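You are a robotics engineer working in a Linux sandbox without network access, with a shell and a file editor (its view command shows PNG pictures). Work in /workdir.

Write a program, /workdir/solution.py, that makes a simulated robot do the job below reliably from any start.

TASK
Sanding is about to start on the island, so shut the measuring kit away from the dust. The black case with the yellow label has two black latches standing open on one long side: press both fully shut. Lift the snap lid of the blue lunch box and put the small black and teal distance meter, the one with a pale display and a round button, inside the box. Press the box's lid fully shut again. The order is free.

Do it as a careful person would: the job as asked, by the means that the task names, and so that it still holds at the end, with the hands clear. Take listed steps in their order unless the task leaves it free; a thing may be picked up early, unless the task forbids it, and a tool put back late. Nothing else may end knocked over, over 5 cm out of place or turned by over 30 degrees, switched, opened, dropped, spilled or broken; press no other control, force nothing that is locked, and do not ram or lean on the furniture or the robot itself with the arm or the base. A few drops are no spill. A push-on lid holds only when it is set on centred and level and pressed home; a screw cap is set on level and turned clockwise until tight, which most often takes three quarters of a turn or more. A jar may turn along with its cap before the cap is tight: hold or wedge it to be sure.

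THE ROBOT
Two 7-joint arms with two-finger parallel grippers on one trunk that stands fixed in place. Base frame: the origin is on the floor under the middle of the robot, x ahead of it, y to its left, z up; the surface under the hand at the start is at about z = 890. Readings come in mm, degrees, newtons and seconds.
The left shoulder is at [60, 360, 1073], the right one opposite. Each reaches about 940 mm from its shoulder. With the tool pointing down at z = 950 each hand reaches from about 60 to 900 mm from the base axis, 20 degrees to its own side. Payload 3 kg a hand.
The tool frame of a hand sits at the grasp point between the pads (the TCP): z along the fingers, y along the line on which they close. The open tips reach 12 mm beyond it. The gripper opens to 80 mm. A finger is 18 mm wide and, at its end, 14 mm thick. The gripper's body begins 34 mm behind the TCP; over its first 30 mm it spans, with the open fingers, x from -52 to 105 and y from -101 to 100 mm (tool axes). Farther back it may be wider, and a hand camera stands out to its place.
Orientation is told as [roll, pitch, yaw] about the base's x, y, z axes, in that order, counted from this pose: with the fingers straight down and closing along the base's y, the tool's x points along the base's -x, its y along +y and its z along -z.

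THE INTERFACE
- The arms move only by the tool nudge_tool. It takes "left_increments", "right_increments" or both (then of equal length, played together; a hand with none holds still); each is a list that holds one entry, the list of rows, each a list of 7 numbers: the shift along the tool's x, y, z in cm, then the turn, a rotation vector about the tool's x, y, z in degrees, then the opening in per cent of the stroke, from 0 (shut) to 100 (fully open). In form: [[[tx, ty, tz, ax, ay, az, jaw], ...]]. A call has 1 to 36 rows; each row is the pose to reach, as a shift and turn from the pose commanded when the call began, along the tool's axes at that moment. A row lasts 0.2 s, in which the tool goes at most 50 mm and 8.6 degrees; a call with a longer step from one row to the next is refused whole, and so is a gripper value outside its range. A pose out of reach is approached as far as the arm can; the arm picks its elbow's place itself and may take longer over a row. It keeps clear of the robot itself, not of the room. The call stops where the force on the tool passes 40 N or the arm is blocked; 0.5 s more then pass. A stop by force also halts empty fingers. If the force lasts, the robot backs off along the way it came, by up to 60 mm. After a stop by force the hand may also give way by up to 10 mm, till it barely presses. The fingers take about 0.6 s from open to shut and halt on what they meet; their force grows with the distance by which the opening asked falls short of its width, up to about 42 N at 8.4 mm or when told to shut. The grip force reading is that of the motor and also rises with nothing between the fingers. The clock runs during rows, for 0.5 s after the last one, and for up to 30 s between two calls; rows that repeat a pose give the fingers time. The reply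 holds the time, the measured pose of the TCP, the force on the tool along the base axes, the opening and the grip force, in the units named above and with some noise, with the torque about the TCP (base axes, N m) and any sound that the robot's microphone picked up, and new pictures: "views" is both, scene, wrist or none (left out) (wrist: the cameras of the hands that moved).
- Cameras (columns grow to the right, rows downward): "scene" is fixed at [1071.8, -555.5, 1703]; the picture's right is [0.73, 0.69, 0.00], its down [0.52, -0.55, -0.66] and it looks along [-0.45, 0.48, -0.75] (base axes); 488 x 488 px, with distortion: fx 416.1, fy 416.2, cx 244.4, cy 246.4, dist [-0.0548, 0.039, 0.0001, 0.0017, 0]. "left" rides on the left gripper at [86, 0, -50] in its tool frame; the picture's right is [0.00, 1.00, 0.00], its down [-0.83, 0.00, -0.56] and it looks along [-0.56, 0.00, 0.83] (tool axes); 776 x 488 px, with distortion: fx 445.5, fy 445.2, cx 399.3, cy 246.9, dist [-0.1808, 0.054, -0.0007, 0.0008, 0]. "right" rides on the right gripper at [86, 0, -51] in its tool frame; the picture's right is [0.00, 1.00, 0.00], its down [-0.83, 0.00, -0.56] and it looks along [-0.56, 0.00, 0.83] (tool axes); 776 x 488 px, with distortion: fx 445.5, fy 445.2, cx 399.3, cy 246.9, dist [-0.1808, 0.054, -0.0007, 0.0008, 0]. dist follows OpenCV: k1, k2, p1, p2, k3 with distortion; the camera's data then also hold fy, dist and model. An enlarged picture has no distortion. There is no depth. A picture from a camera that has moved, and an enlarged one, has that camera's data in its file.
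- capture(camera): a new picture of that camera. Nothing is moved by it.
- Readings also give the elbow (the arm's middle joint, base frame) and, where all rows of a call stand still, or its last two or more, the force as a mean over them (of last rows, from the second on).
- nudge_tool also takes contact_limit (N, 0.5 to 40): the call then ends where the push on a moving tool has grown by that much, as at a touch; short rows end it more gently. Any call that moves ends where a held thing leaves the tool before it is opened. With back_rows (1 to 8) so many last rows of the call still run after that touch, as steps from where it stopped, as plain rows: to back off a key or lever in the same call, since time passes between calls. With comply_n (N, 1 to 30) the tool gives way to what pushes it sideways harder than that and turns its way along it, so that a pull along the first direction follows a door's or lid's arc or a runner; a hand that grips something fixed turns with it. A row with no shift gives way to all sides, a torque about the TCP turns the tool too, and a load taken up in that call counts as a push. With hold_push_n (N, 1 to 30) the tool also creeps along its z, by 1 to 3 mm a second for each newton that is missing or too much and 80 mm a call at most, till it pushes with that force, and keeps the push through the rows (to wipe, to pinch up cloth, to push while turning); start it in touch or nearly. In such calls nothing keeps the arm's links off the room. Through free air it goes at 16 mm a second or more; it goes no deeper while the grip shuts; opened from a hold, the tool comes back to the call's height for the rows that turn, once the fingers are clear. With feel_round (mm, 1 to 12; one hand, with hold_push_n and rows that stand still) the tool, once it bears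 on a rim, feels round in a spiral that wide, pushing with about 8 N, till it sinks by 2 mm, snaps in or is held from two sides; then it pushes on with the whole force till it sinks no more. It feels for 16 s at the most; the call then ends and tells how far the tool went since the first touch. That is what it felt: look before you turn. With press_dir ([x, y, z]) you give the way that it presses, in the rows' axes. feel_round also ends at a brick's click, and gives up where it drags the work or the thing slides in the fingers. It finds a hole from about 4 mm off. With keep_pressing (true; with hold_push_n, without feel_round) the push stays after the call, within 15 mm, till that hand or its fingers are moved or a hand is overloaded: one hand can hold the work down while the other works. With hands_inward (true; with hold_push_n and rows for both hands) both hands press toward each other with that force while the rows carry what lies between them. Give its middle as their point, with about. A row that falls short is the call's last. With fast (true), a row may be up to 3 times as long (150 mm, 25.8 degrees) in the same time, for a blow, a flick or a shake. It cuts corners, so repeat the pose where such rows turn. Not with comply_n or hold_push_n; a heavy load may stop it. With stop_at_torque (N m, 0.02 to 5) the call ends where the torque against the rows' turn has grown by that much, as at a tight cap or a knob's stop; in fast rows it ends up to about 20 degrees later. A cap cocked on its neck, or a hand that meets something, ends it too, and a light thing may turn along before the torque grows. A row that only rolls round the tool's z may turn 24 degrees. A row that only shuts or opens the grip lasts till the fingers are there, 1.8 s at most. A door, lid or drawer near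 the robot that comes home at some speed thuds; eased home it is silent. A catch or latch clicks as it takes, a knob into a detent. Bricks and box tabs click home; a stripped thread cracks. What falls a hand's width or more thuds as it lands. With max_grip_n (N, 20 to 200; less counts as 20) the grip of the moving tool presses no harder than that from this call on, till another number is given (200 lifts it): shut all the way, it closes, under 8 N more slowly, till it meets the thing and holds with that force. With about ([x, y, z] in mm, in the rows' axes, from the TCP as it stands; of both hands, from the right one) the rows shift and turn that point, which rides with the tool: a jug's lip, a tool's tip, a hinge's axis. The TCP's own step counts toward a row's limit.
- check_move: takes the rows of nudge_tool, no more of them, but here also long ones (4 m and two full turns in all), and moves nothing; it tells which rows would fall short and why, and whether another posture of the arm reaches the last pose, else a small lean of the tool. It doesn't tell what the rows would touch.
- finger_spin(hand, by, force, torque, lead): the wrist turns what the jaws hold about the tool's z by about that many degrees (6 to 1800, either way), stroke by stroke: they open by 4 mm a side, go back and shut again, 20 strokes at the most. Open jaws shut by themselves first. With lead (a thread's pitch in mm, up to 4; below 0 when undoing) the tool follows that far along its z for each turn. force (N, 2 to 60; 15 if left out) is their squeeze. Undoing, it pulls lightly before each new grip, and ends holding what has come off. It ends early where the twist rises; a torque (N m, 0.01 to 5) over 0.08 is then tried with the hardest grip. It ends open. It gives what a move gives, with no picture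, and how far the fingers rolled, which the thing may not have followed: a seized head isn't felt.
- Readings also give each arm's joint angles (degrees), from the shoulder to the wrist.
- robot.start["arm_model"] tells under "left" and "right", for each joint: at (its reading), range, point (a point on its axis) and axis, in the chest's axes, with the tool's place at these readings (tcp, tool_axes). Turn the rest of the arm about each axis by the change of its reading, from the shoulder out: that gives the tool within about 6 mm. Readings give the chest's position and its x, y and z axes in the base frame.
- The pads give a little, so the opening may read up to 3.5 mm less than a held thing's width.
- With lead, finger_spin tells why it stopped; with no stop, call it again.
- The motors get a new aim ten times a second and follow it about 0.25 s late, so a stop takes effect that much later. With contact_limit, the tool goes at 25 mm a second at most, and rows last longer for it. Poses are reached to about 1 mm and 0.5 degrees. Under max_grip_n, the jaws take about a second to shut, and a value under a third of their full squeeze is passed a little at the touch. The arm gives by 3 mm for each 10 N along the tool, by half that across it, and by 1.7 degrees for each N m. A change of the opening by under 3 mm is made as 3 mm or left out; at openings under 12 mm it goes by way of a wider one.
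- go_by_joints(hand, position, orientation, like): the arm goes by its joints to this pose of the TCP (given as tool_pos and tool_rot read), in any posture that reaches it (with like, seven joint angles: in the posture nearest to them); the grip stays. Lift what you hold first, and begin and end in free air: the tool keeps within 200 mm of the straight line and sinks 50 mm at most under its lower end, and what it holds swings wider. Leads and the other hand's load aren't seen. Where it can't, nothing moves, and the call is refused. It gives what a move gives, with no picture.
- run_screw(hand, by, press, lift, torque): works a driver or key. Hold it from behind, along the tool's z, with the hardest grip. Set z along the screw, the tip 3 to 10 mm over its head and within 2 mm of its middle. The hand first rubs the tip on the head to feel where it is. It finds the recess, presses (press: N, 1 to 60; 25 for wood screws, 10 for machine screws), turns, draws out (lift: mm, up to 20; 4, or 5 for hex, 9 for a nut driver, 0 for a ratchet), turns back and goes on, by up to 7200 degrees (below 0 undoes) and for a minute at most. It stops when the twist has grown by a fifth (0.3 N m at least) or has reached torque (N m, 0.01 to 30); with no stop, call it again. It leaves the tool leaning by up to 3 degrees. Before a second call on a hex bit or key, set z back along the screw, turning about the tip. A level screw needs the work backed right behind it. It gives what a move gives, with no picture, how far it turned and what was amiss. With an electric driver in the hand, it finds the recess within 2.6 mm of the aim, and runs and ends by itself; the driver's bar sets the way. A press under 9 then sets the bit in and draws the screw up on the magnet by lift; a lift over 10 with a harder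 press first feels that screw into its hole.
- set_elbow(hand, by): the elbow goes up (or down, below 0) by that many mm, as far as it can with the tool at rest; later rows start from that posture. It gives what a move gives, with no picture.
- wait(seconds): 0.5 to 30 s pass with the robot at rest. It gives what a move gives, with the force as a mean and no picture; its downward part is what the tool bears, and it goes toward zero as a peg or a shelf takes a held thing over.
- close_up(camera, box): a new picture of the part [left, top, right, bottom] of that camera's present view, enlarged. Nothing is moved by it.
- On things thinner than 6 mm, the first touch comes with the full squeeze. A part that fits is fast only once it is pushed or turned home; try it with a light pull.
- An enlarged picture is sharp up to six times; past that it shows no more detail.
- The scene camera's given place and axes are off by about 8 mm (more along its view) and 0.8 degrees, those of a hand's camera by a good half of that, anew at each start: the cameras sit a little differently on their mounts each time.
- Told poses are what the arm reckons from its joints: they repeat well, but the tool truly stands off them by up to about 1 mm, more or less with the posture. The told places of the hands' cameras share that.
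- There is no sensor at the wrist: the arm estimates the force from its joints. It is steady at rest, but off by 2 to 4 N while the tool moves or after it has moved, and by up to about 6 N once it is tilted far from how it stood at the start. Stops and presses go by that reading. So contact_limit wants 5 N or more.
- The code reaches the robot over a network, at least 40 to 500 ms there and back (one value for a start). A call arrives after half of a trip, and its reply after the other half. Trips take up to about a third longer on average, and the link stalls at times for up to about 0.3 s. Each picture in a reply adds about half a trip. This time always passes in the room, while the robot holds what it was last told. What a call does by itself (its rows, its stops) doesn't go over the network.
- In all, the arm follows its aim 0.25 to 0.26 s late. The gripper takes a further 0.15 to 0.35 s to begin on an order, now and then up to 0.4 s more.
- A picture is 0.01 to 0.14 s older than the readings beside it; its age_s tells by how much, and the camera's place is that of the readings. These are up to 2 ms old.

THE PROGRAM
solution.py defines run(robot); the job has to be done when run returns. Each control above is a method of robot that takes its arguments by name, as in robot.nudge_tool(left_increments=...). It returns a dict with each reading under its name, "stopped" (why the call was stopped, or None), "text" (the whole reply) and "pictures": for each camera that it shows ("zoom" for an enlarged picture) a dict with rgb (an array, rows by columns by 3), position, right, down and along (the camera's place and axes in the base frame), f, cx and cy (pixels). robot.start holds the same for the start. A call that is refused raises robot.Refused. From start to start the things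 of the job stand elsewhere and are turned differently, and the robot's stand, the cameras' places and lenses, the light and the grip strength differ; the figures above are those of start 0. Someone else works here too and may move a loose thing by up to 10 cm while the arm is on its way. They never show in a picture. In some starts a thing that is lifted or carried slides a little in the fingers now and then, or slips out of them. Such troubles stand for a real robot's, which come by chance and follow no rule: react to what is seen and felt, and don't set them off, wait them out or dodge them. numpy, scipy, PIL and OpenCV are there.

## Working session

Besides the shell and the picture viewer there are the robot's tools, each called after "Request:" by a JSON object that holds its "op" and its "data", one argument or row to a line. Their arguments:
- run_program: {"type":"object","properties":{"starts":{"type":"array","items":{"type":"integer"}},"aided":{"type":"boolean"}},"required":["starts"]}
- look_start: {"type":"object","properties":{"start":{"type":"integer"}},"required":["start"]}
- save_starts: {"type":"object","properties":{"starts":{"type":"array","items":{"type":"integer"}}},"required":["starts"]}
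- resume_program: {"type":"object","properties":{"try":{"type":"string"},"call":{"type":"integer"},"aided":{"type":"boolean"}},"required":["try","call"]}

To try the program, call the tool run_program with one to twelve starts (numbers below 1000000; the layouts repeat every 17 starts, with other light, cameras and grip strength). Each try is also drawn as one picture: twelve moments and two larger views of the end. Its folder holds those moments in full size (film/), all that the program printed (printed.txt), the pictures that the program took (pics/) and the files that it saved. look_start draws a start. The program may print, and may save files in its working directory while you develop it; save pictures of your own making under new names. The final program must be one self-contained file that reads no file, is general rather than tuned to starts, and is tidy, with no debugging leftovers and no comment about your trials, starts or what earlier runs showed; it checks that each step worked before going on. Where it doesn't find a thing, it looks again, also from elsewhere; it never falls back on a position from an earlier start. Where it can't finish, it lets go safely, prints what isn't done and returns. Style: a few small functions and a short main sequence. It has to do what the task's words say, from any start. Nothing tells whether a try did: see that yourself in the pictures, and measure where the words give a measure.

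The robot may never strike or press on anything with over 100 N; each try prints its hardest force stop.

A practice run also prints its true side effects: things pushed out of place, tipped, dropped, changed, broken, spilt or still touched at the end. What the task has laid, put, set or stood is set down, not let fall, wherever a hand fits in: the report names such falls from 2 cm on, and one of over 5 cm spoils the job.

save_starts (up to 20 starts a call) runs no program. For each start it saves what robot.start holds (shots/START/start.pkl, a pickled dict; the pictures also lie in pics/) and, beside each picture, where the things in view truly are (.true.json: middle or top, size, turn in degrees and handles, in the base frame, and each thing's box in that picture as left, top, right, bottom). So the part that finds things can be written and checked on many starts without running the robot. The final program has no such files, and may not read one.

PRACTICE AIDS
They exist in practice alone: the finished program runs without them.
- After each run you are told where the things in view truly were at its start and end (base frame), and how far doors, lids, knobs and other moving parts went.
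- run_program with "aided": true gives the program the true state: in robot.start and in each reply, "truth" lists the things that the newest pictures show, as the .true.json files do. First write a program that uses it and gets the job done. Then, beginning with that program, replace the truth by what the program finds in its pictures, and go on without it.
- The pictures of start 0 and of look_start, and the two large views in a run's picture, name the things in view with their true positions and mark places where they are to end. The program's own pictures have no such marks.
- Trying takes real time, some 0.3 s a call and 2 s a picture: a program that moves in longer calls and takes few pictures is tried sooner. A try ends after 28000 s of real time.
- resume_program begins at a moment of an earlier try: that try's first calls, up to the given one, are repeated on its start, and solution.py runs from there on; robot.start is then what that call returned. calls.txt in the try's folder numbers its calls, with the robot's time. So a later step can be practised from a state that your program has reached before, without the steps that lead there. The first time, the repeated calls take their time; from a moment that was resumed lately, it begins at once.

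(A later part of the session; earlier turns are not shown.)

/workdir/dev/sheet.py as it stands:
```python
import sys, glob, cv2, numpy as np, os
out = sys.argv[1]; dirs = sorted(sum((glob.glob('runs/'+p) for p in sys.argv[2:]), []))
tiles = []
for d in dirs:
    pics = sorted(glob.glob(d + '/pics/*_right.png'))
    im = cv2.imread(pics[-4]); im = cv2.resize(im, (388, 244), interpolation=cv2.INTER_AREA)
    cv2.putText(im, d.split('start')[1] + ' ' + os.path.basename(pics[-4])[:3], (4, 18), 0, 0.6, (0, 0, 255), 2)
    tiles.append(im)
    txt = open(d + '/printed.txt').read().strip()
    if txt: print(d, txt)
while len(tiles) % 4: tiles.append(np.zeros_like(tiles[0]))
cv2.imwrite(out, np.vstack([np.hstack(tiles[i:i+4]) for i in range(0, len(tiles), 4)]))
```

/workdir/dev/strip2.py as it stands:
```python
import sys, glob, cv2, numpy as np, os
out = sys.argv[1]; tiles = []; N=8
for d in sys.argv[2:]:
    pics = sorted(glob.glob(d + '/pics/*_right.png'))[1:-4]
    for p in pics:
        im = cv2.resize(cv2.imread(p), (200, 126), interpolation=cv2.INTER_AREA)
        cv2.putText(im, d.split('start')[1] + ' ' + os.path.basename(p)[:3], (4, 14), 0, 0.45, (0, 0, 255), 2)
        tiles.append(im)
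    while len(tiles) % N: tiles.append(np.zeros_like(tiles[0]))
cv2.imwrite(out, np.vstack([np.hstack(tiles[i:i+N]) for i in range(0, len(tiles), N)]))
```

View /tmp/sheet1.png

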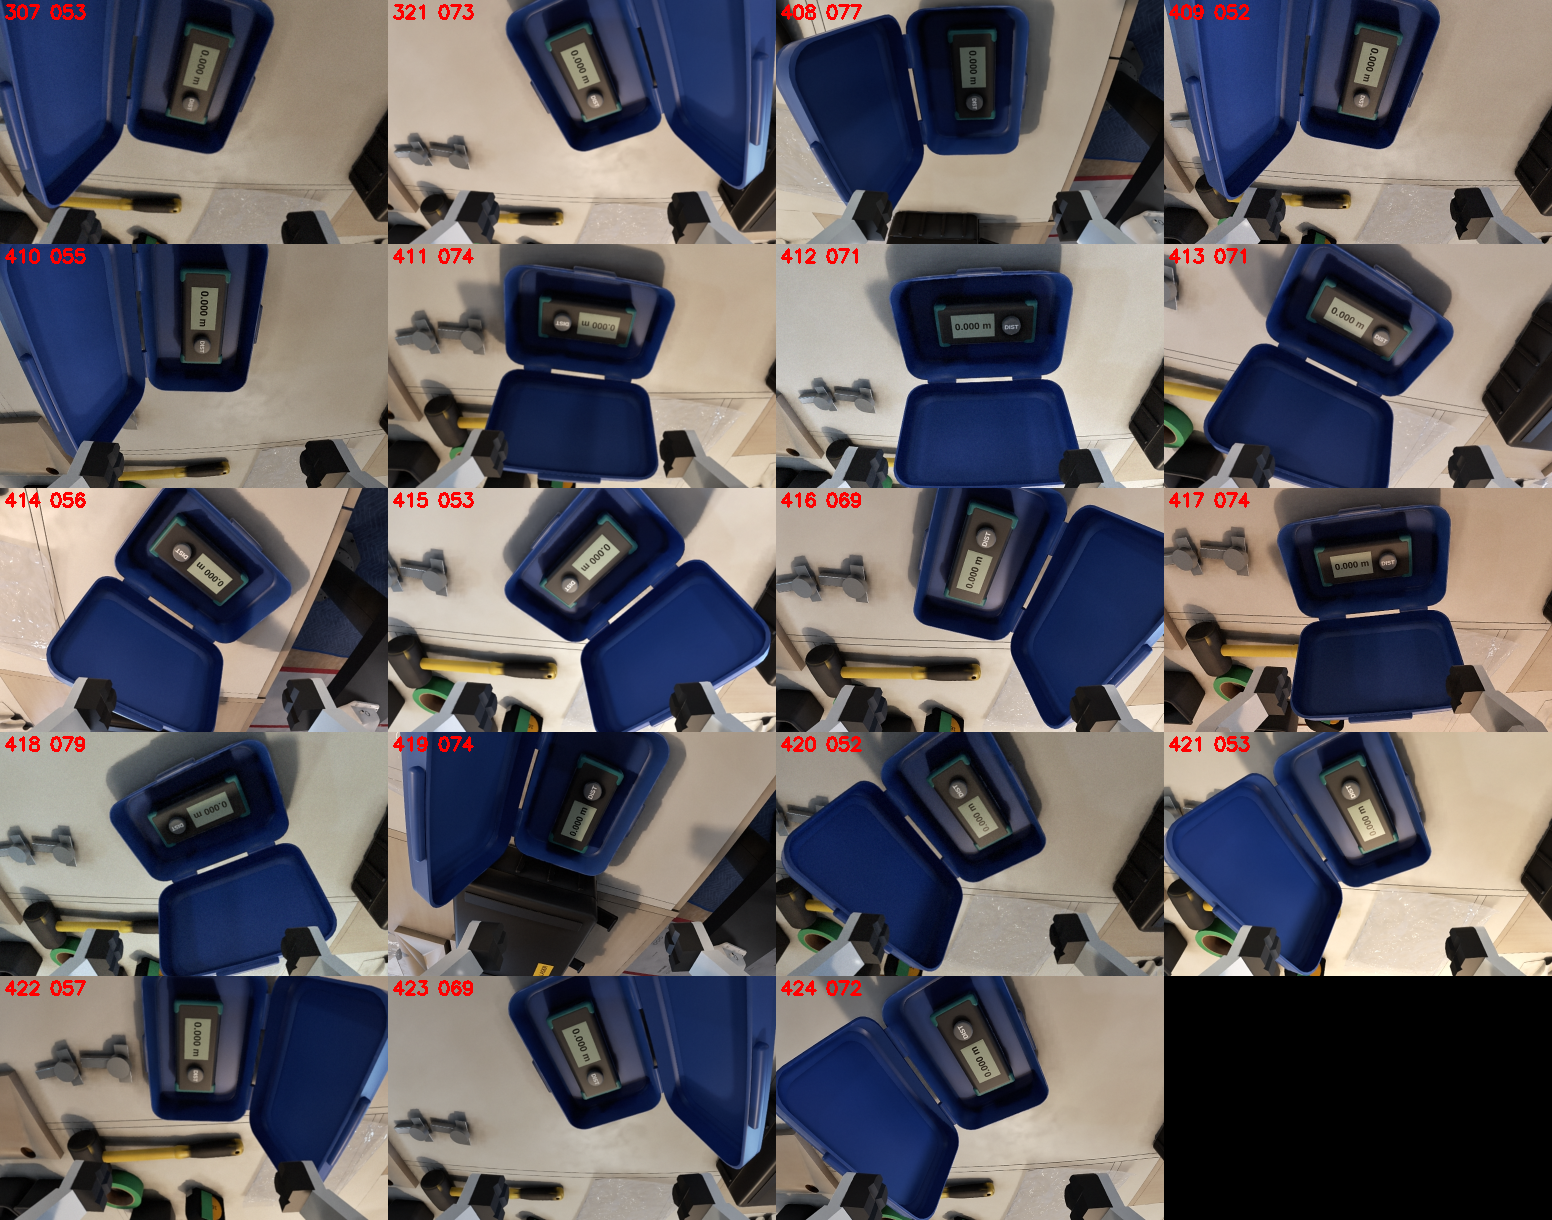

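View /tmp/s1.png

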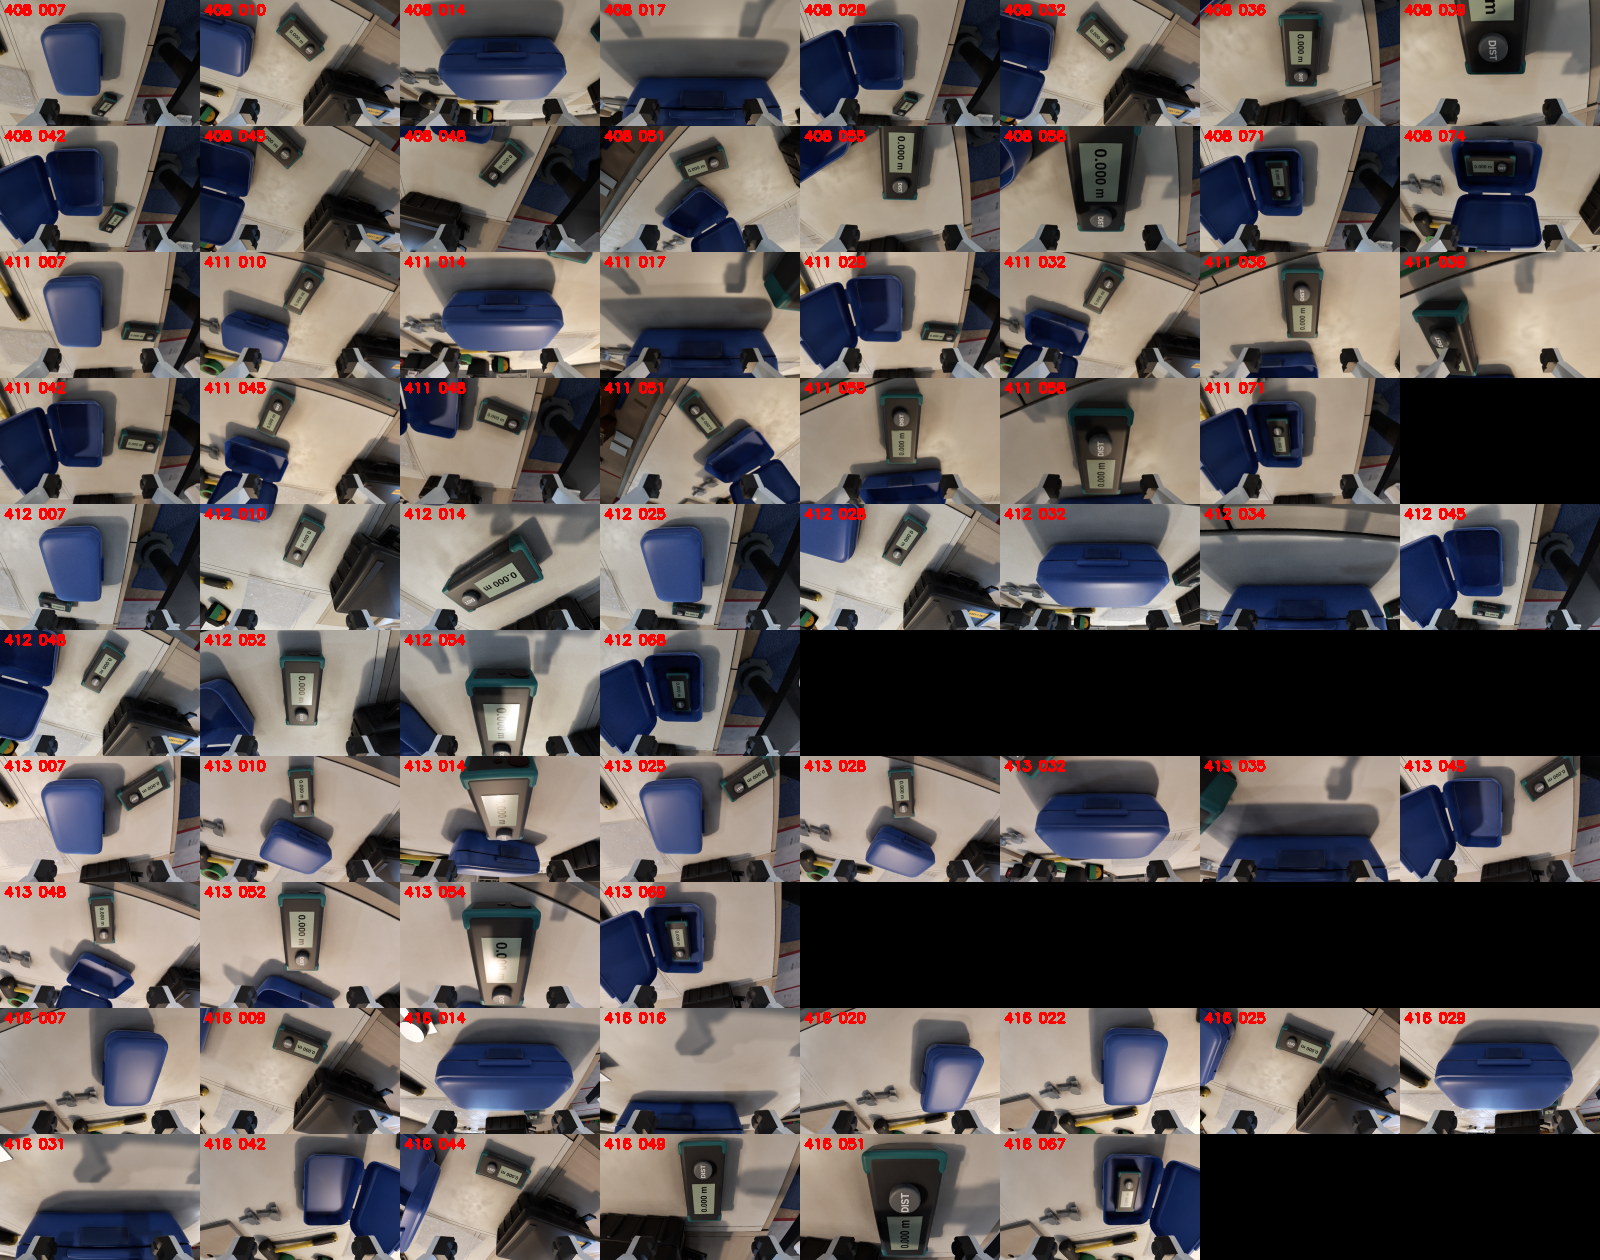

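View /tmp/s2.png

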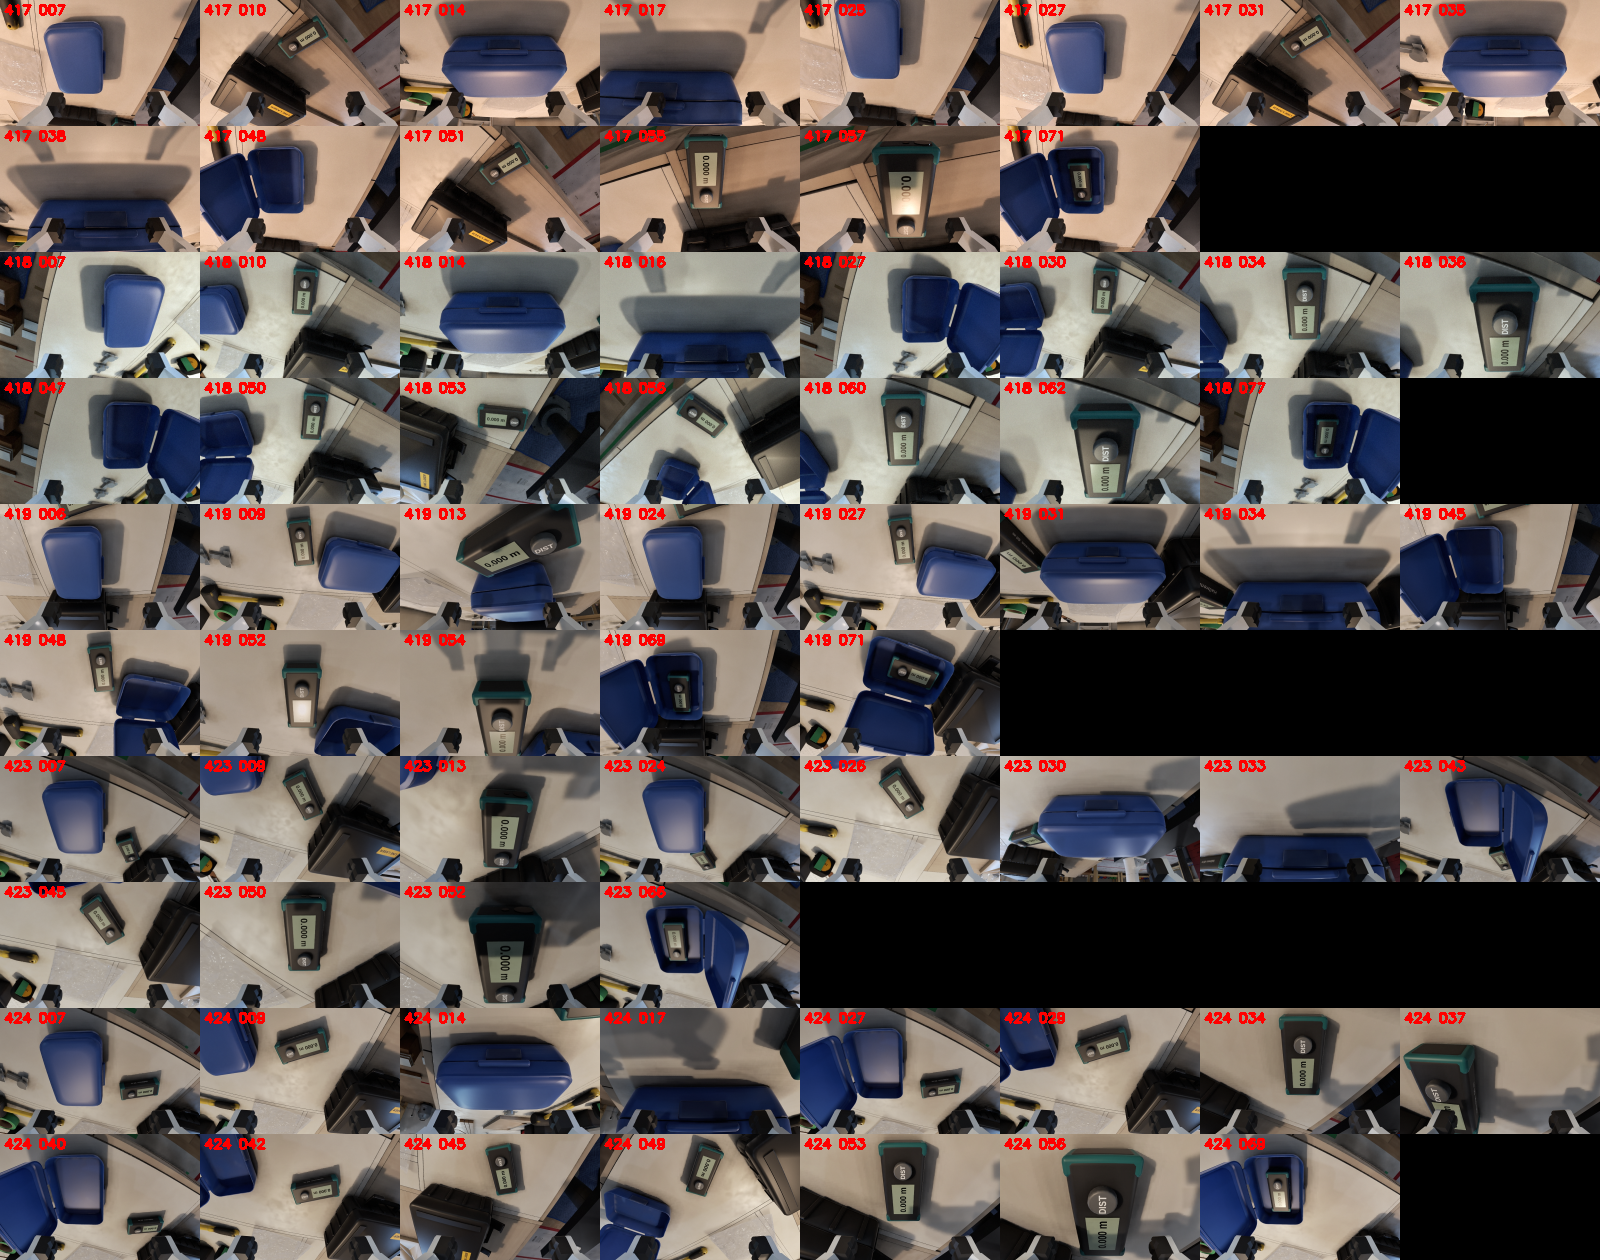

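Request:
{"op": "run_program", "data": {
  "starts": [5001,5002,5003,5004,5005,5006,5007,5008,5009,5010,5011,5012]
}}

```text
start 5001: the program ran to its end; ended at 205 s after 78 calls; force stops 0; side effects: none; picture: runs/038_start5001/film.png
truly, at the start (base frame, mm): laser case left latch middle [673.0, 221.0, 942.0], turned to 70.0 degrees (shut 0.0, open 70.0); laser case right latch middle [673.0, 59.0, 942.0], turned to 70.0 degrees (shut 0.0, open 70.0); lunch box lid middle [776.0, -341.0, 957.0], turned to -0.0 degrees (shut 0.0, open 105.0); distance meter middle [592.0, -226.0, 906.0], turned 165.0 degrees; lunch box middle [779.0, -341.0, 911.0], turned -97.0 degrees; laser case lid middle [800.0, 140.0, 986.0], turned to -0.0 degrees (shut 0.0, open 105.0); laser case middle [786.0, 140.0, 922.0], turned -90.0 degrees; distance meter measure button middle [563.0, -218.0, 926.0], slid to -0.0 (shut 0.0, open 4.0)
truly, at the end (base frame, mm): laser case left latch middle [693.0, 221.0, 956.0], turned to 0.0 degrees (shut 0.0, open 70.0); laser case right latch middle [693.0, 59.0, 956.0], turned to 0.1 degrees (shut 0.0, open 70.0); lunch box lid middle [779.0, -343.0, 957.0], turned to -0.0 degrees (shut 0.0, open 105.0); lunch box middle [781.0, -344.0, 911.0], turned -98.0 degrees
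truly, parts that move: laser case left latch turns from 0 (shut) to 70 (open) degrees: 70 at the start, 0 to 70 on the way, 0 at the end; laser case right latch turns from 0 (shut) to 70 (open) degrees: 70 at the start, 0.1 to 70 on the way, 0.1 at the end; lunch box lid turns from 0 (shut) to 105 (open) degrees: -0 at the start, -0 to 105 on the way, -0 at the end; laser case lid turns from 0 (shut) to 105 (open) degrees: -0 at the start, -0 to -0 on the way, -0 at the end; distance meter measure button slides from 0 (shut) to 4 (open) mm: -0 at the start, -0 to -0 on the way, -0 at the end; third gable blank hole mark slides from 0 (shut) to 9 (open) mm: 0 at the start, 0 to 0 on the way, 0 at the end; yellow tape measure hook slides from 0 (shut) to 75 (open) mm: -0 at the start, -0 to -0 on the way, -0 at the end; first island cupboard left door turns from 0 (shut) to 88 (open) degrees: 0 at the start, 0 to 0 on the way, 0 at the end

start 5002: the program ran to its end; ended at 239 s after 91 calls; force stops 0; side effects: none; picture: runs/038_start5002/film.png
truly, at the start (base frame, mm): laser case left latch middle [673.0, 171.0, 942.0], turned to 70.0 degrees (shut 0.0, open 70.0); laser case right latch middle [673.0, 9.0, 942.0], turned to 70.0 degrees (shut 0.0, open 70.0); lunch box lid middle [658.0, -357.0, 957.0], turned to -0.0 degrees (shut 0.0, open 105.0); distance meter middle [763.0, -171.0, 906.0], turned -11.0 degrees; lunch box middle [661.0, -357.0, 911.0], turned -87.0 degrees
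truly, at the end (base frame, mm): laser case left latch middle [693.0, 171.0, 956.0], turned to 0.0 degrees (shut 0.0, open 70.0); laser case right latch middle [693.0, 9.0, 956.0], turned to 0.1 degrees (shut 0.0, open 70.0); lunch box lid middle [659.0, -358.0, 957.0], turned to -0.0 degrees (shut 0.0, open 105.0); lunch box middle [662.0, -358.0, 911.0], turned -87.0 degrees
truly, parts that move: laser case left latch turns from 0 (shut) to 70 (open) degrees: 70 at the start, 0 to 70 on the way, 0 at the end; laser case right latch turns from 0 (shut) to 70 (open) degrees: 70 at the start, 0.1 to 70 on the way, 0.1 at the end; lunch box lid turns from 0 (shut) to 105 (open) degrees: -0 at the start, -0 to 105 on the way, -0 at the end; laser case lid turns from 0 (shut) to 105 (open) degrees: -0 at the start, -0 to -0 on the way, -0 at the end; distance meter measure button slides from 0 (shut) to 4 (open) mm: -0 at the start, -0 to -0 on the way, -0 at the end; third gable blank hole mark slides from 0 (shut) to 9 (open) mm: 0 at the start, 0 to 0 on the way, 0 at the end; first island cupboard left door turns from 0 (shut) to 88 (open) degrees: 0 at the start, 0 to 0 on the way, 0 at the end; second gable blank hole mark slides from 0 (shut) to 9 (open) mm: 0 at the start, 0 to 0 on the way, 0 at the end

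start 5003: the program ran to its end; ended at 222 s after 93 calls; force stops 0; side effects: none; picture: runs/038_start5003/film.png
truly, at the start (base frame, mm): laser case left latch middle [673.0, 271.0, 942.0], turned to 70.0 degrees (shut 0.0, open 70.0); laser case right latch middle [673.0, 109.0, 942.0], turned to 70.0 degrees (shut 0.0, open 70.0); lunch box lid middle [793.0, -187.0, 957.0], turned to -0.0 degrees (shut 0.0, open 105.0); distance meter middle [613.0, -215.0, 906.0], turned 18.0 degrees; lunch box middle [796.0, -188.0, 911.0], turned -108.0 degrees; distance meter measure button middle [641.0, -206.0, 926.0], slid to -0.0 (shut 0.0, open 4.0); laser case lid middle [800.0, 190.0, 986.0], turned to -0.0 degrees (shut 0.0, open 105.0)
truly, at the end (base frame, mm): laser case left latch middle [693.0, 271.0, 956.0], turned to 0.1 degrees (shut 0.0, open 70.0); laser case right latch middle [693.0, 109.0, 956.0], turned to 0.1 degrees (shut 0.0, open 70.0); lunch box lid middle [796.0, -192.0, 957.0], turned to -0.0 degrees (shut 0.0, open 105.0); lunch box middle [798.0, -192.0, 911.0], turned -107.0 degrees
truly, parts that move: laser case left latch turns from 0 (shut) to 70 (open) degrees: 70 at the start, 0.1 to 70 on the way, 0.1 at the end; laser case right latch turns from 0 (shut) to 70 (open) degrees: 70 at the start, 0.1 to 70 on the way, 0.1 at the end; lunch box lid turns from 0 (shut) to 105 (open) degrees: -0 at the start, -0 to 105 on the way, -0 at the end; distance meter measure button slides from 0 (shut) to 4 (open) mm: -0 at the start, -0 to -0 on the way, -0 at the end; laser case lid turns from 0 (shut) to 105 (open) degrees: -0 at the start, -0 to -0 on the way, -0 at the end; third gable blank hole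 mark slides from 0 (shut) to 9 (open) mm: 0 at the start, 0 to 0 on the way, 0 at the end; yellow tape measure hook slides from 0 (shut) to 75 (open) mm: -0 at the start, -0 to -0 on the way, -0 at the end; first island cupboard left door turns from 0 (shut) to 88 (open) degrees: 0 at the start, 0 to 0 on the way, 0 at the end

start 5004: the program ran to its end; ended at 194 s after 80 calls; force stops 0; side effects: none; picture: runs/038_start5004/film.png
truly, at the start (base frame, mm): laser case left latch middle [723.0, 221.0, 942.0], turned to 70.0 degrees (shut 0.0, open 70.0); laser case right latch middle [723.0, 59.0, 942.0], turned to 70.0 degrees (shut 0.0, open 70.0); lunch box lid middle [735.0, -260.0, 957.0], turned to -0.0 degrees (shut 0.0, open 105.0); distance meter middle [625.0, -26.0, 906.0], turned -32.0 degrees; lunch box middle [737.0, -258.0, 911.0], turned -34.0 degrees; distance meter measure button middle [651.0, -42.0, 926.0], slid to -0.0 (shut 0.0, open 4.0)
truly, at the end (base frame, mm): laser case left latch middle [743.0, 221.0, 956.0], turned to 0.0 degrees (shut 0.0, open 70.0); laser case right latch middle [743.0, 59.0, 956.0], turned to 0.1 degrees (shut 0.0, open 70.0); lunch box lid middle [735.0, -262.0, 957.0], turned to -0.0 degrees (shut 0.0, open 105.0); lunch box middle [737.0, -260.0, 911.0], turned -33.0 degrees
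truly, parts that move: laser case left latch turns from 0 (shut) to 70 (open) degrees: 70 at the start, 0 to 70 on the way, 0 at the end; laser case right latch turns from 0 (shut) to 70 (open) degrees: 70 at the start, 0.1 to 70 on the way, 0.1 at the end; lunch box lid turns from 0 (shut) to 105 (open) degrees: -0 at the start, -0 to 105 on the way, -0 at the end; distance meter measure button slides from 0 (shut) to 4 (open) mm: -0 at the start, -0 to -0 on the way, -0 at the end; laser case lid turns from 0 (shut) to 105 (open) degrees: -0 at the start, -0 to -0 on the way, -0 at the end; third gable blank hole mark slides from 0 (shut) to 9 (open) mm: 0 at the start, 0 to 0 on the way, 0 at the end; first island cupboard left door turns from 0 (shut) to 88 (open) degrees: 0 at the start, 0 to 0 on the way, 0 at the end; second gable blank hole mark slides from 0 (shut) to 9 (open) mm: 0 at the start, 0 to 0 on the way, 0 at the end

start 5005: the program ran to its end; ended at 190 s after 78 calls; force stops 0; side effects: none; picture: runs/038_start5005/film.png
truly, at the start (base frame, mm): laser case left latch middle [673.0, 221.0, 942.0], turned to 70.0 degrees (shut 0.0, open 70.0); laser case right latch middle [673.0, 59.0, 942.0], turned to 70.0 degrees (shut 0.0, open 70.0); lunch box lid middle [763.0, -289.0, 957.0], turned to -0.0 degrees (shut 0.0, open 105.0); distance meter middle [562.0, -178.0, 906.0], turned 60.0 degrees; lunch box middle [765.0, -287.0, 911.0], turned -37.0 degrees; distance meter measure button middle [577.0, -152.0, 926.0], slid to -0.0 (shut 0.0, open 4.0); laser case lid middle [800.0, 140.0, 986.0], turned to -0.0 degrees (shut 0.0, open 105.0)
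truly, at the end (base frame, mm): laser case left latch middle [693.0, 221.0, 956.0], turned to 0.0 degrees (shut 0.0, open 70.0); laser case right latch middle [693.0, 59.0, 956.0], turned to 0.1 degrees (shut 0.0, open 70.0); lunch box lid middle [764.0, -287.0, 957.0], turned to -0.0 degrees (shut 0.0, open 105.0); lunch box middle [766.0, -285.0, 911.0], turned -38.0 degrees
truly, parts that move: laser case left latch turns from 0 (shut) to 70 (open) degrees: 70 at the start, 0 to 70 on the way, 0 at the end; laser case right latch turns from 0 (shut) to 70 (open) degrees: 70 at the start, 0.1 to 70 on the way, 0.1 at the end; lunch box lid turns from 0 (shut) to 105 (open) degrees: -0 at the start, -0 to 105 on the way, -0 at the end; distance meter measure button slides from 0 (shut) to 4 (open) mm: -0 at the start, -0 to -0 on the way, -0 at the end; laser case lid turns from 0 (shut) to 105 (open) degrees: -0 at the start, -0 to -0 on the way, -0 at the end; third gable blank hole mark slides from 0 (shut) to 9 (open) mm: 0 at the start, 0 to 0 on the way, 0 at the end; first island cupboard left door turns from 0 (shut) to 88 (open) degrees: 0 at the start, 0 to 0 on the way, 0 at the end; yellow tape measure hook slides from 0 (shut) to 75 (open) mm: -0 at the start, -0 to -0 on the way, -0 at the end

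start 5006: the program ran to its end; ended at 244 s after 103 calls; force stops 0; side effects: none; picture: runs/038_start5006/film.png
truly, at the start (base frame, mm): laser case left latch middle [673.0, 221.0, 942.0], turned to 70.0 degrees (shut 0.0, open 70.0); laser case right latch middle [673.0, 59.0, 942.0], turned to 70.0 degrees (shut 0.0, open 70.0); lunch box lid middle [708.0, -380.0, 957.0], turned to -0.0 degrees (shut 0.0, open 105.0); distance meter middle [661.0, -76.0, 906.0], turned -87.0 degrees; lunch box middle [709.0, -377.0, 911.0], turned -15.0 degrees; distance meter measure button middle [663.0, -106.0, 926.0], slid to -0.0 (shut 0.0, open 4.0)
truly, at the end (base frame, mm): laser case left latch middle [693.0, 221.0, 956.0], turned to 0.0 degrees (shut 0.0, open 70.0); laser case right latch middle [693.0, 59.0, 956.0], turned to 0.1 degrees (shut 0.0, open 70.0); lunch box lid middle [737.0, -297.0, 957.0], turned to -0.0 degrees (shut 0.0, open 105.0); lunch box middle [738.0, -295.0, 911.0], turned -13.0 degrees
truly, parts that move: laser case left latch turns from 0 (shut) to 70 (open) degrees: 70 at the start, 0 to 70 on the way, 0 at the end; laser case right latch turns from 0 (shut) to 70 (open) degrees: 70 at the start, 0.1 to 70 on the way, 0.1 at the end; lunch box lid turns from 0 (shut) to 105 (open) degrees: -0 at the start, -0 to 105 on the way, -0 at the end; distance meter measure button slides from 0 (shut) to 4 (open) mm: -0 at the start, -0 to -0 on the way, -0 at the end; laser case lid turns from 0 (shut) to 105 (open) degrees: -0 at the start, -0 to -0 on the way, -0 at the end; third gable blank hole mark slides from 0 (shut) to 9 (open) mm: 0 at the start, 0 to 0 on the way, 0 at the end; first island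 cupboard left door turns from 0 (shut) to 88 (open) degrees: 0 at the start, 0 to 0 on the way, 0 at the end; yellow tape measure hook slides from 0 (shut) to 75 (open) mm: -0 at the start, -0 to -0 on the way, -0 at the end

start 5007: the program ran to its end; ended at 232 s after 89 calls; force stops 0; side effects: none; picture: runs/038_start5007/film.png
truly, at the start (base frame, mm): laser case left latch middle [673.0, 221.0, 942.0], turned to 70.0 degrees (shut 0.0, open 70.0); laser case right latch middle [673.0, 59.0, 942.0], turned to 70.0 degrees (shut 0.0, open 70.0); lunch box lid middle [785.0, -268.0, 957.0], turned to -0.0 degrees (shut 0.0, open 105.0); distance meter middle [547.0, 106.0, 906.0], turned -13.0 degrees; lunch box middle [788.0, -267.0, 911.0], turned -80.0 degrees; distance meter measure button middle [576.0, 99.0, 926.0], slid to -0.0 (shut 0.0, open 4.0); laser case lid middle [800.0, 140.0, 986.0], turned to -0.0 degrees (shut 0.0, open 105.0); laser case middle [786.0, 140.0, 922.0], turned -90.0 degrees
truly, at the end (base frame, mm): laser case left latch middle [693.0, 221.0, 956.0], turned to 0.0 degrees (shut 0.0, open 70.0); laser case right latch middle [693.0, 59.0, 956.0], turned to 0.1 degrees (shut 0.0, open 70.0); lunch box lid middle [778.0, -172.0, 957.0], turned to -0.0 degrees (shut 0.0, open 105.0); lunch box middle [780.0, -172.0, 911.0], turned -79.0 degrees
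truly, parts that move: laser case left latch turns from 0 (shut) to 70 (open) degrees: 70 at the start, 0 to 70 on the way, 0 at the end; laser case right latch turns from 0 (shut) to 70 (open) degrees: 70 at the start, 0.1 to 70 on the way, 0.1 at the end; lunch box lid turns from 0 (shut) to 105 (open) degrees: -0 at the start, -0 to 105 on the way, -0 at the end; distance meter measure button slides from 0 (shut) to 4 (open) mm: -0 at the start, -0 to -0 on the way, -0 at the end; laser case lid turns from 0 (shut) to 105 (open) degrees: -0 at the start, -0 to -0 on the way, -0 at the end; third gable blank hole mark slides from 0 (shut) to 9 (open) mm: 0 at the start, 0 to 0 on the way, 0 at the end; yellow tape measure hook slides from 0 (shut) to 75 (open) mm: -0 at the start, -0 to -0 on the way, -0 at the end; second gable blank hole mark slides from 0 (shut) to 9 (open) mm: 0 at the start, 0 to 0 on the way, 0 at the end

start 5008: the program ran to its end; ended at 214 s after 78 calls; force stops 0; side effects: none; picture: runs/038_start5008/film.png
truly, at the start (base frame, mm): laser case left latch middle [723.0, 171.0, 942.0], turned to 70.0 degrees (shut 0.0, open 70.0); laser case right latch middle [723.0, 9.0, 942.0], turned to 70.0 degrees (shut 0.0, open 70.0); lunch box lid middle [790.0, -341.0, 957.0], turned to -0.0 degrees (shut 0.0, open 105.0); distance meter middle [638.0, -96.0, 906.0], turned -161.0 degrees; lunch box middle [792.0, -340.0, 911.0], turned -65.0 degrees; distance meter measure button middle [610.0, -106.0, 926.0], slid to -0.0 (shut 0.0, open 4.0); laser case lid middle [850.0, 90.0, 986.0], turned to -0.0 degrees (shut 0.0, open 105.0)
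truly, at the end (base frame, mm): laser case left latch middle [743.0, 171.0, 956.0], turned to 0.0 degrees (shut 0.0, open 70.0); laser case right latch middle [743.0, 9.0, 956.0], turned to 0.1 degrees (shut 0.0, open 70.0); lunch box lid middle [788.0, -342.0, 957.0], turned to -0.0 degrees (shut 0.0, open 105.0); lunch box middle [790.0, -341.0, 911.0], turned -64.0 degrees
truly, parts that move: laser case left latch turns from 0 (shut) to 70 (open) degrees: 70 at the start, 0 to 70 on the way, 0 at the end; laser case right latch turns from 0 (shut) to 70 (open) degrees: 70 at the start, 0.1 to 70 on the way, 0.1 at the end; lunch box lid turns from 0 (shut) to 105 (open) degrees: -0 at the start, -0 to 105 on the way, -0 at the end; distance meter measure button slides from 0 (shut) to 4 (open) mm: -0 at the start, -0 to -0 on the way, -0 at the end; laser case lid turns from 0 (shut) to 105 (open) degrees: -0 at the start, -0 to -0 on the way, -0 at the end; third gable blank hole mark slides from 0 (shut) to 9 (open) mm: 0 at the start, 0 to 0 on the way, 0 at the end; first island cupboard left door turns from 0 (shut) to 88 (open) degrees: 0 at the start, 0 to 0 on the way, 0 at the end; yellow tape measure hook slides from 0 (shut) to 75 (open) mm: -0 at the start, -0 to -0 on the way, -0 at the end

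start 5009: the program ran to its end; ended at 219 s after 93 calls; force stops 0; side effects: none; picture: runs/038_start5009/film.png
truly, at the start (base frame, mm): laser case left latch middle [673.0, 221.0, 942.0], turned to 70.0 degrees (shut 0.0, open 70.0); laser case right latch middle [673.0, 59.0, 942.0], turned to 70.0 degrees (shut 0.0, open 70.0); lunch box lid middle [769.0, -118.0, 957.0], turned to -0.0 degrees (shut 0.0, open 105.0); distance meter middle [730.0, -282.0, 906.0], turned -167.0 degrees; lunch box middle [772.0, -118.0, 911.0], turned -93.0 degrees; distance meter measure button middle [701.0, -289.0, 926.0], slid to -0.0 (shut 0.0, open 4.0); laser case lid middle [800.0, 140.0, 986.0], turned to -0.0 degrees (shut 0.0, open 105.0); laser case middle [786.0, 140.0, 922.0], turned -90.0 degrees; gable blank middle [860.0, 480.0, 899.0], turned -88.0 degrees; third gable blank hole mark middle [902.0, 417.0, 907.0], slid to 0.0 (shut 0.0, open 9.0); second gable blank hole mark middle [900.0, 481.0, 907.0], slid to 0.0 (shut 0.0, open 9.0)
truly, at the end (base frame, mm): laser case left latch middle [693.0, 221.0, 956.0], turned to 0.1 degrees (shut 0.0, open 70.0); laser case right latch middle [693.0, 59.0, 956.0], turned to 0.1 degrees (shut 0.0, open 70.0); lunch box lid middle [768.0, -116.0, 957.0], turned to -0.0 degrees (shut 0.0, open 105.0); lunch box middle [771.0, -116.0, 911.0], turned -93.0 degrees
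truly, parts that move: laser case left latch turns from 0 (shut) to 70 (open) degrees: 70 at the start, 0.1 to 70 on the way, 0.1 at the end; laser case right latch turns from 0 (shut) to 70 (open) degrees: 70 at the start, 0.1 to 70 on the way, 0.1 at the end; lunch box lid turns from 0 (shut) to 105 (open) degrees: -0 at the start, -0 to 105 on the way, -0 at the end; distance meter measure button slides from 0 (shut) to 4 (open) mm: -0 at the start, -0 to -0 on the way, -0 at the end; laser case lid turns from 0 (shut) to 105 (open) degrees: -0 at the start, -0 to -0 on the way, -0 at the end; third gable blank hole mark slides from 0 (shut) to 9 (open) mm: 0 at the start, 0 to 0 on the way, 0 at the end; second gable blank hole mark slides from 0 (shut) to 9 (open) mm: 0 at the start, 0 to 0 on the way, 0 at the end; yellow tape measure hook slides from 0 (shut) to 75 (open) mm: -0 at the start, -0 to -0 on the way, -0 at the end

start 5010: the program ran to its end; ended at 281 s after 97 calls; force stops 0; side effects: none; picture: runs/038_start5010/film.png
truly, at the start (base frame, mm): laser case left latch middle [673.0, 221.0, 942.0], turned to 70.0 degrees (shut 0.0, open 70.0); laser case right latch middle [673.0, 59.0, 942.0], turned to 70.0 degrees (shut 0.0, open 70.0); lunch box lid middle [754.0, -284.0, 957.0], turned to -0.0 degrees (shut 0.0, open 105.0); distance meter middle [560.0, -74.0, 906.0], turned -96.0 degrees; lunch box middle [756.0, -286.0, 911.0], turned -142.0 degrees; distance meter measure button middle [557.0, -104.0, 926.0], slid to -0.0 (shut 0.0, open 4.0); laser case lid middle [800.0, 140.0, 986.0], turned to -0.0 degrees (shut 0.0, open 105.0)
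truly, at the end (base frame, mm): laser case left latch middle [693.0, 221.0, 956.0], turned to 0.0 degrees (shut 0.0, open 70.0); laser case right latch middle [693.0, 59.0, 956.0], turned to 0.1 degrees (shut 0.0, open 70.0); lunch box lid middle [754.0, -285.0, 957.0], turned to -0.0 degrees (shut 0.0, open 105.0); distance meter middle [753.0, -284.0, 910.0], turned -141.0 degrees; lunch box middle [755.0, -287.0, 911.0], turned -142.0 degrees
truly, parts that move: laser case left latch turns from 0 (shut) to 70 (open) degrees: 70 at the start, 0 to 70 on the way, 0 at the end; laser case right latch turns from 0 (shut) to 70 (open) degrees: 70 at the start, 0.1 to 70 on the way, 0.1 at the end; lunch box lid turns from 0 (shut) to 105 (open) degrees: -0 at the start, -0 to 105 on the way, -0 at the end; distance meter measure button slides from 0 (shut) to 4 (open) mm: -0 at the start, -0 to -0 on the way, -0 at the end; laser case lid turns from 0 (shut) to 105 (open) degrees: -0 at the start, -0 to -0 on the way, -0 at the end; third gable blank hole mark slides from 0 (shut) to 9 (open) mm: 0 at the start, 0 to 0 on the way, 0 at the end; first island cupboard left door turns from 0 (shut) to 88 (open) degrees: 0 at the start, 0 to 0 on the way, 0 at the end; yellow tape measure hook slides from 0 (shut) to 75 (open) mm: -0 at the start, -0 to -0 on the way, -0 at the end

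start 5011: the program ran to its end; ended at 202 s after 85 calls; force stops 0; side effects: none; picture: runs/038_start5011/film.png
truly, at the start (base frame, mm): laser case left latch middle [673.0, 221.0, 942.0], turned to 70.0 degrees (shut 0.0, open 70.0); laser case right latch middle [673.0, 59.0, 942.0], turned to 70.0 degrees (shut 0.0, open 70.0); lunch box lid middle [774.0, -297.0, 957.0], turned to -0.0 degrees (shut 0.0, open 105.0); distance meter middle [594.0, -53.0, 906.0], turned -68.0 degrees; lunch box middle [775.0, -299.0, 911.0], turned -150.0 degrees; laser case lid middle [800.0, 140.0, 986.0], turned to -0.0 degrees (shut 0.0, open 105.0); distance meter measure button middle [605.0, -81.0, 926.0], slid to -0.0 (shut 0.0, open 4.0); laser case middle [786.0, 140.0, 922.0], turned -90.0 degrees
truly, at the end (base frame, mm): laser case left latch middle [693.0, 221.0, 956.0], turned to 0.0 degrees (shut 0.0, open 70.0); laser case right latch middle [693.0, 59.0, 956.0], turned to 0.1 degrees (shut 0.0, open 70.0); lunch box lid middle [772.0, -295.0, 957.0], turned to -0.0 degrees (shut 0.0, open 105.0); lunch box middle [773.0, -298.0, 911.0], turned -150.0 degrees
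truly, parts that move: laser case left latch turns from 0 (shut) to 70 (open) degrees: 70 at the start, 0 to 70 on the way, 0 at the end; laser case right latch turns from 0 (shut) to 70 (open) degrees: 70 at the start, 0.1 to 70 on the way, 0.1 at the end; lunch box lid turns from 0 (shut) to 105 (open) degrees: -0 at the start, -0 to 105 on the way, -0 at the end; laser case lid turns from 0 (shut) to 105 (open) degrees: -0 at the start, -0 to -0 on the way, -0 at the end; distance meter measure button slides from 0 (shut) to 4 (open) mm: -0 at the start, -0 to -0 on the way, -0 at the end; third gable blank hole mark slides from 0 (shut) to 9 (open) mm: 0 at the start, 0 to 0 on the way, 0 at the end; yellow tape measure hook slides from 0 (shut) to 75 (open) mm: -0 at the start, -0 to -0 on the way, -0 at the end; first island cupboard left door turns from 0 (shut) to 88 (open) degrees: 0 at the start, 0 to 0 on the way, 0 at the end

start 5012: the program ran to its end; ended at 196 s after 78 calls; force stops 0; side effects: none; picture: runs/038_start5012/film.png
truly, at the start (base frame, mm): laser case left latch middle [673.0, 221.0, 942.0], turned to 70.0 degrees (shut 0.0, open 70.0); laser case right latch middle [673.0, 59.0, 942.0], turned to 70.0 degrees (shut 0.0, open 70.0); lunch box lid middle [788.0, -394.0, 957.0], turned to -0.0 degrees (shut 0.0, open 105.0); distance meter middle [758.0, -112.0, 906.0], turned 52.0 degrees; lunch box middle [788.0, -391.0, 911.0], turned -5.0 degrees; laser case lid middle [800.0, 140.0, 986.0], turned to -0.0 degrees (shut 0.0, open 105.0); laser case middle [786.0, 140.0, 922.0], turned -90.0 degrees
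truly, at the end (base frame, mm): laser case left latch middle [693.0, 221.0, 956.0], turned to 0.0 degrees (shut 0.0, open 70.0); laser case right latch middle [693.0, 59.0, 956.0], turned to 0.1 degrees (shut 0.0, open 70.0); lunch box lid middle [788.0, -394.0, 957.0], turned to -0.0 degrees (shut 0.0, open 105.0); lunch box middle [788.0, -391.0, 911.0], turned -5.0 degrees
truly, parts that move: laser case left latch turns from 0 (shut) to 70 (open) degrees: 70 at the start, 0 to 70 on the way, 0 at the end; laser case right latch turns from 0 (shut) to 70 (open) degrees: 70 at the start, 0.1 to 70 on the way, 0.1 at the end; lunch box lid turns from 0 (shut) to 105 (open) degrees: -0 at the start, -0 to 105 on the way, -0 at the end; laser case lid turns from 0 (shut) to 105 (open) degrees: -0 at the start, -0 to -0 on the way, -0 at the end; distance meter measure button slides from 0 (shut) to 4 (open) mm: -0 at the start, -0 to -0 on the way, -0 at the end; third gable blank hole mark slides from 0 (shut) to 9 (open) mm: 0 at the start, 0 to 0 on the way, 0 at the end; yellow tape measure hook slides from 0 (shut) to 75 (open) mm: -0 at the start, -0 to -0 on the way, -0 at the end; second gable blank hole mark slides from 0 (shut) to 9 (open) mm: 0 at the start, 0 to 0 on the way, 0 at the end
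```

```bash
cd /workdir && python dev/sheet.py /tmp/sheet1.png '038_*'; for d in runs/038_*; do cmp -s $d/solution.py solution.py || echo differs $d; echo "$d R=$(ls $d/pics/*_right.png | wc -l) L=$(ls $d/pics/*_left.png | wc -l) printed=$(wc -c < $d/printed.txt)"; done
python dev/strip2.py /tmp/s1.png runs/038_start5006 runs/038_start5007 runs/038_start5010 runs/038_start5011
```

```text
runs/038_start5001 R=14 L=7 printed=0
runs/038_start5002 R=17 L=7 printed=0
runs/038_start5003 R=17 L=7 printed=0
runs/038_start5004 R=15 L=7 printed=0
runs/038_start5005 R=14 L=7 printed=0
runs/038_start5006 R=22 L=7 printed=0
runs/038_start5007 R=19 L=7 printed=0
runs/038_start5008 R=14 L=7 printed=0
runs/038_start5009 R=18 L=7 printed=0
runs/038_start5010 R=20 L=7 printed=0
runs/038_start5011 R=15 L=7 printed=0
runs/038_start5012 R=14 L=7 printed=0
```

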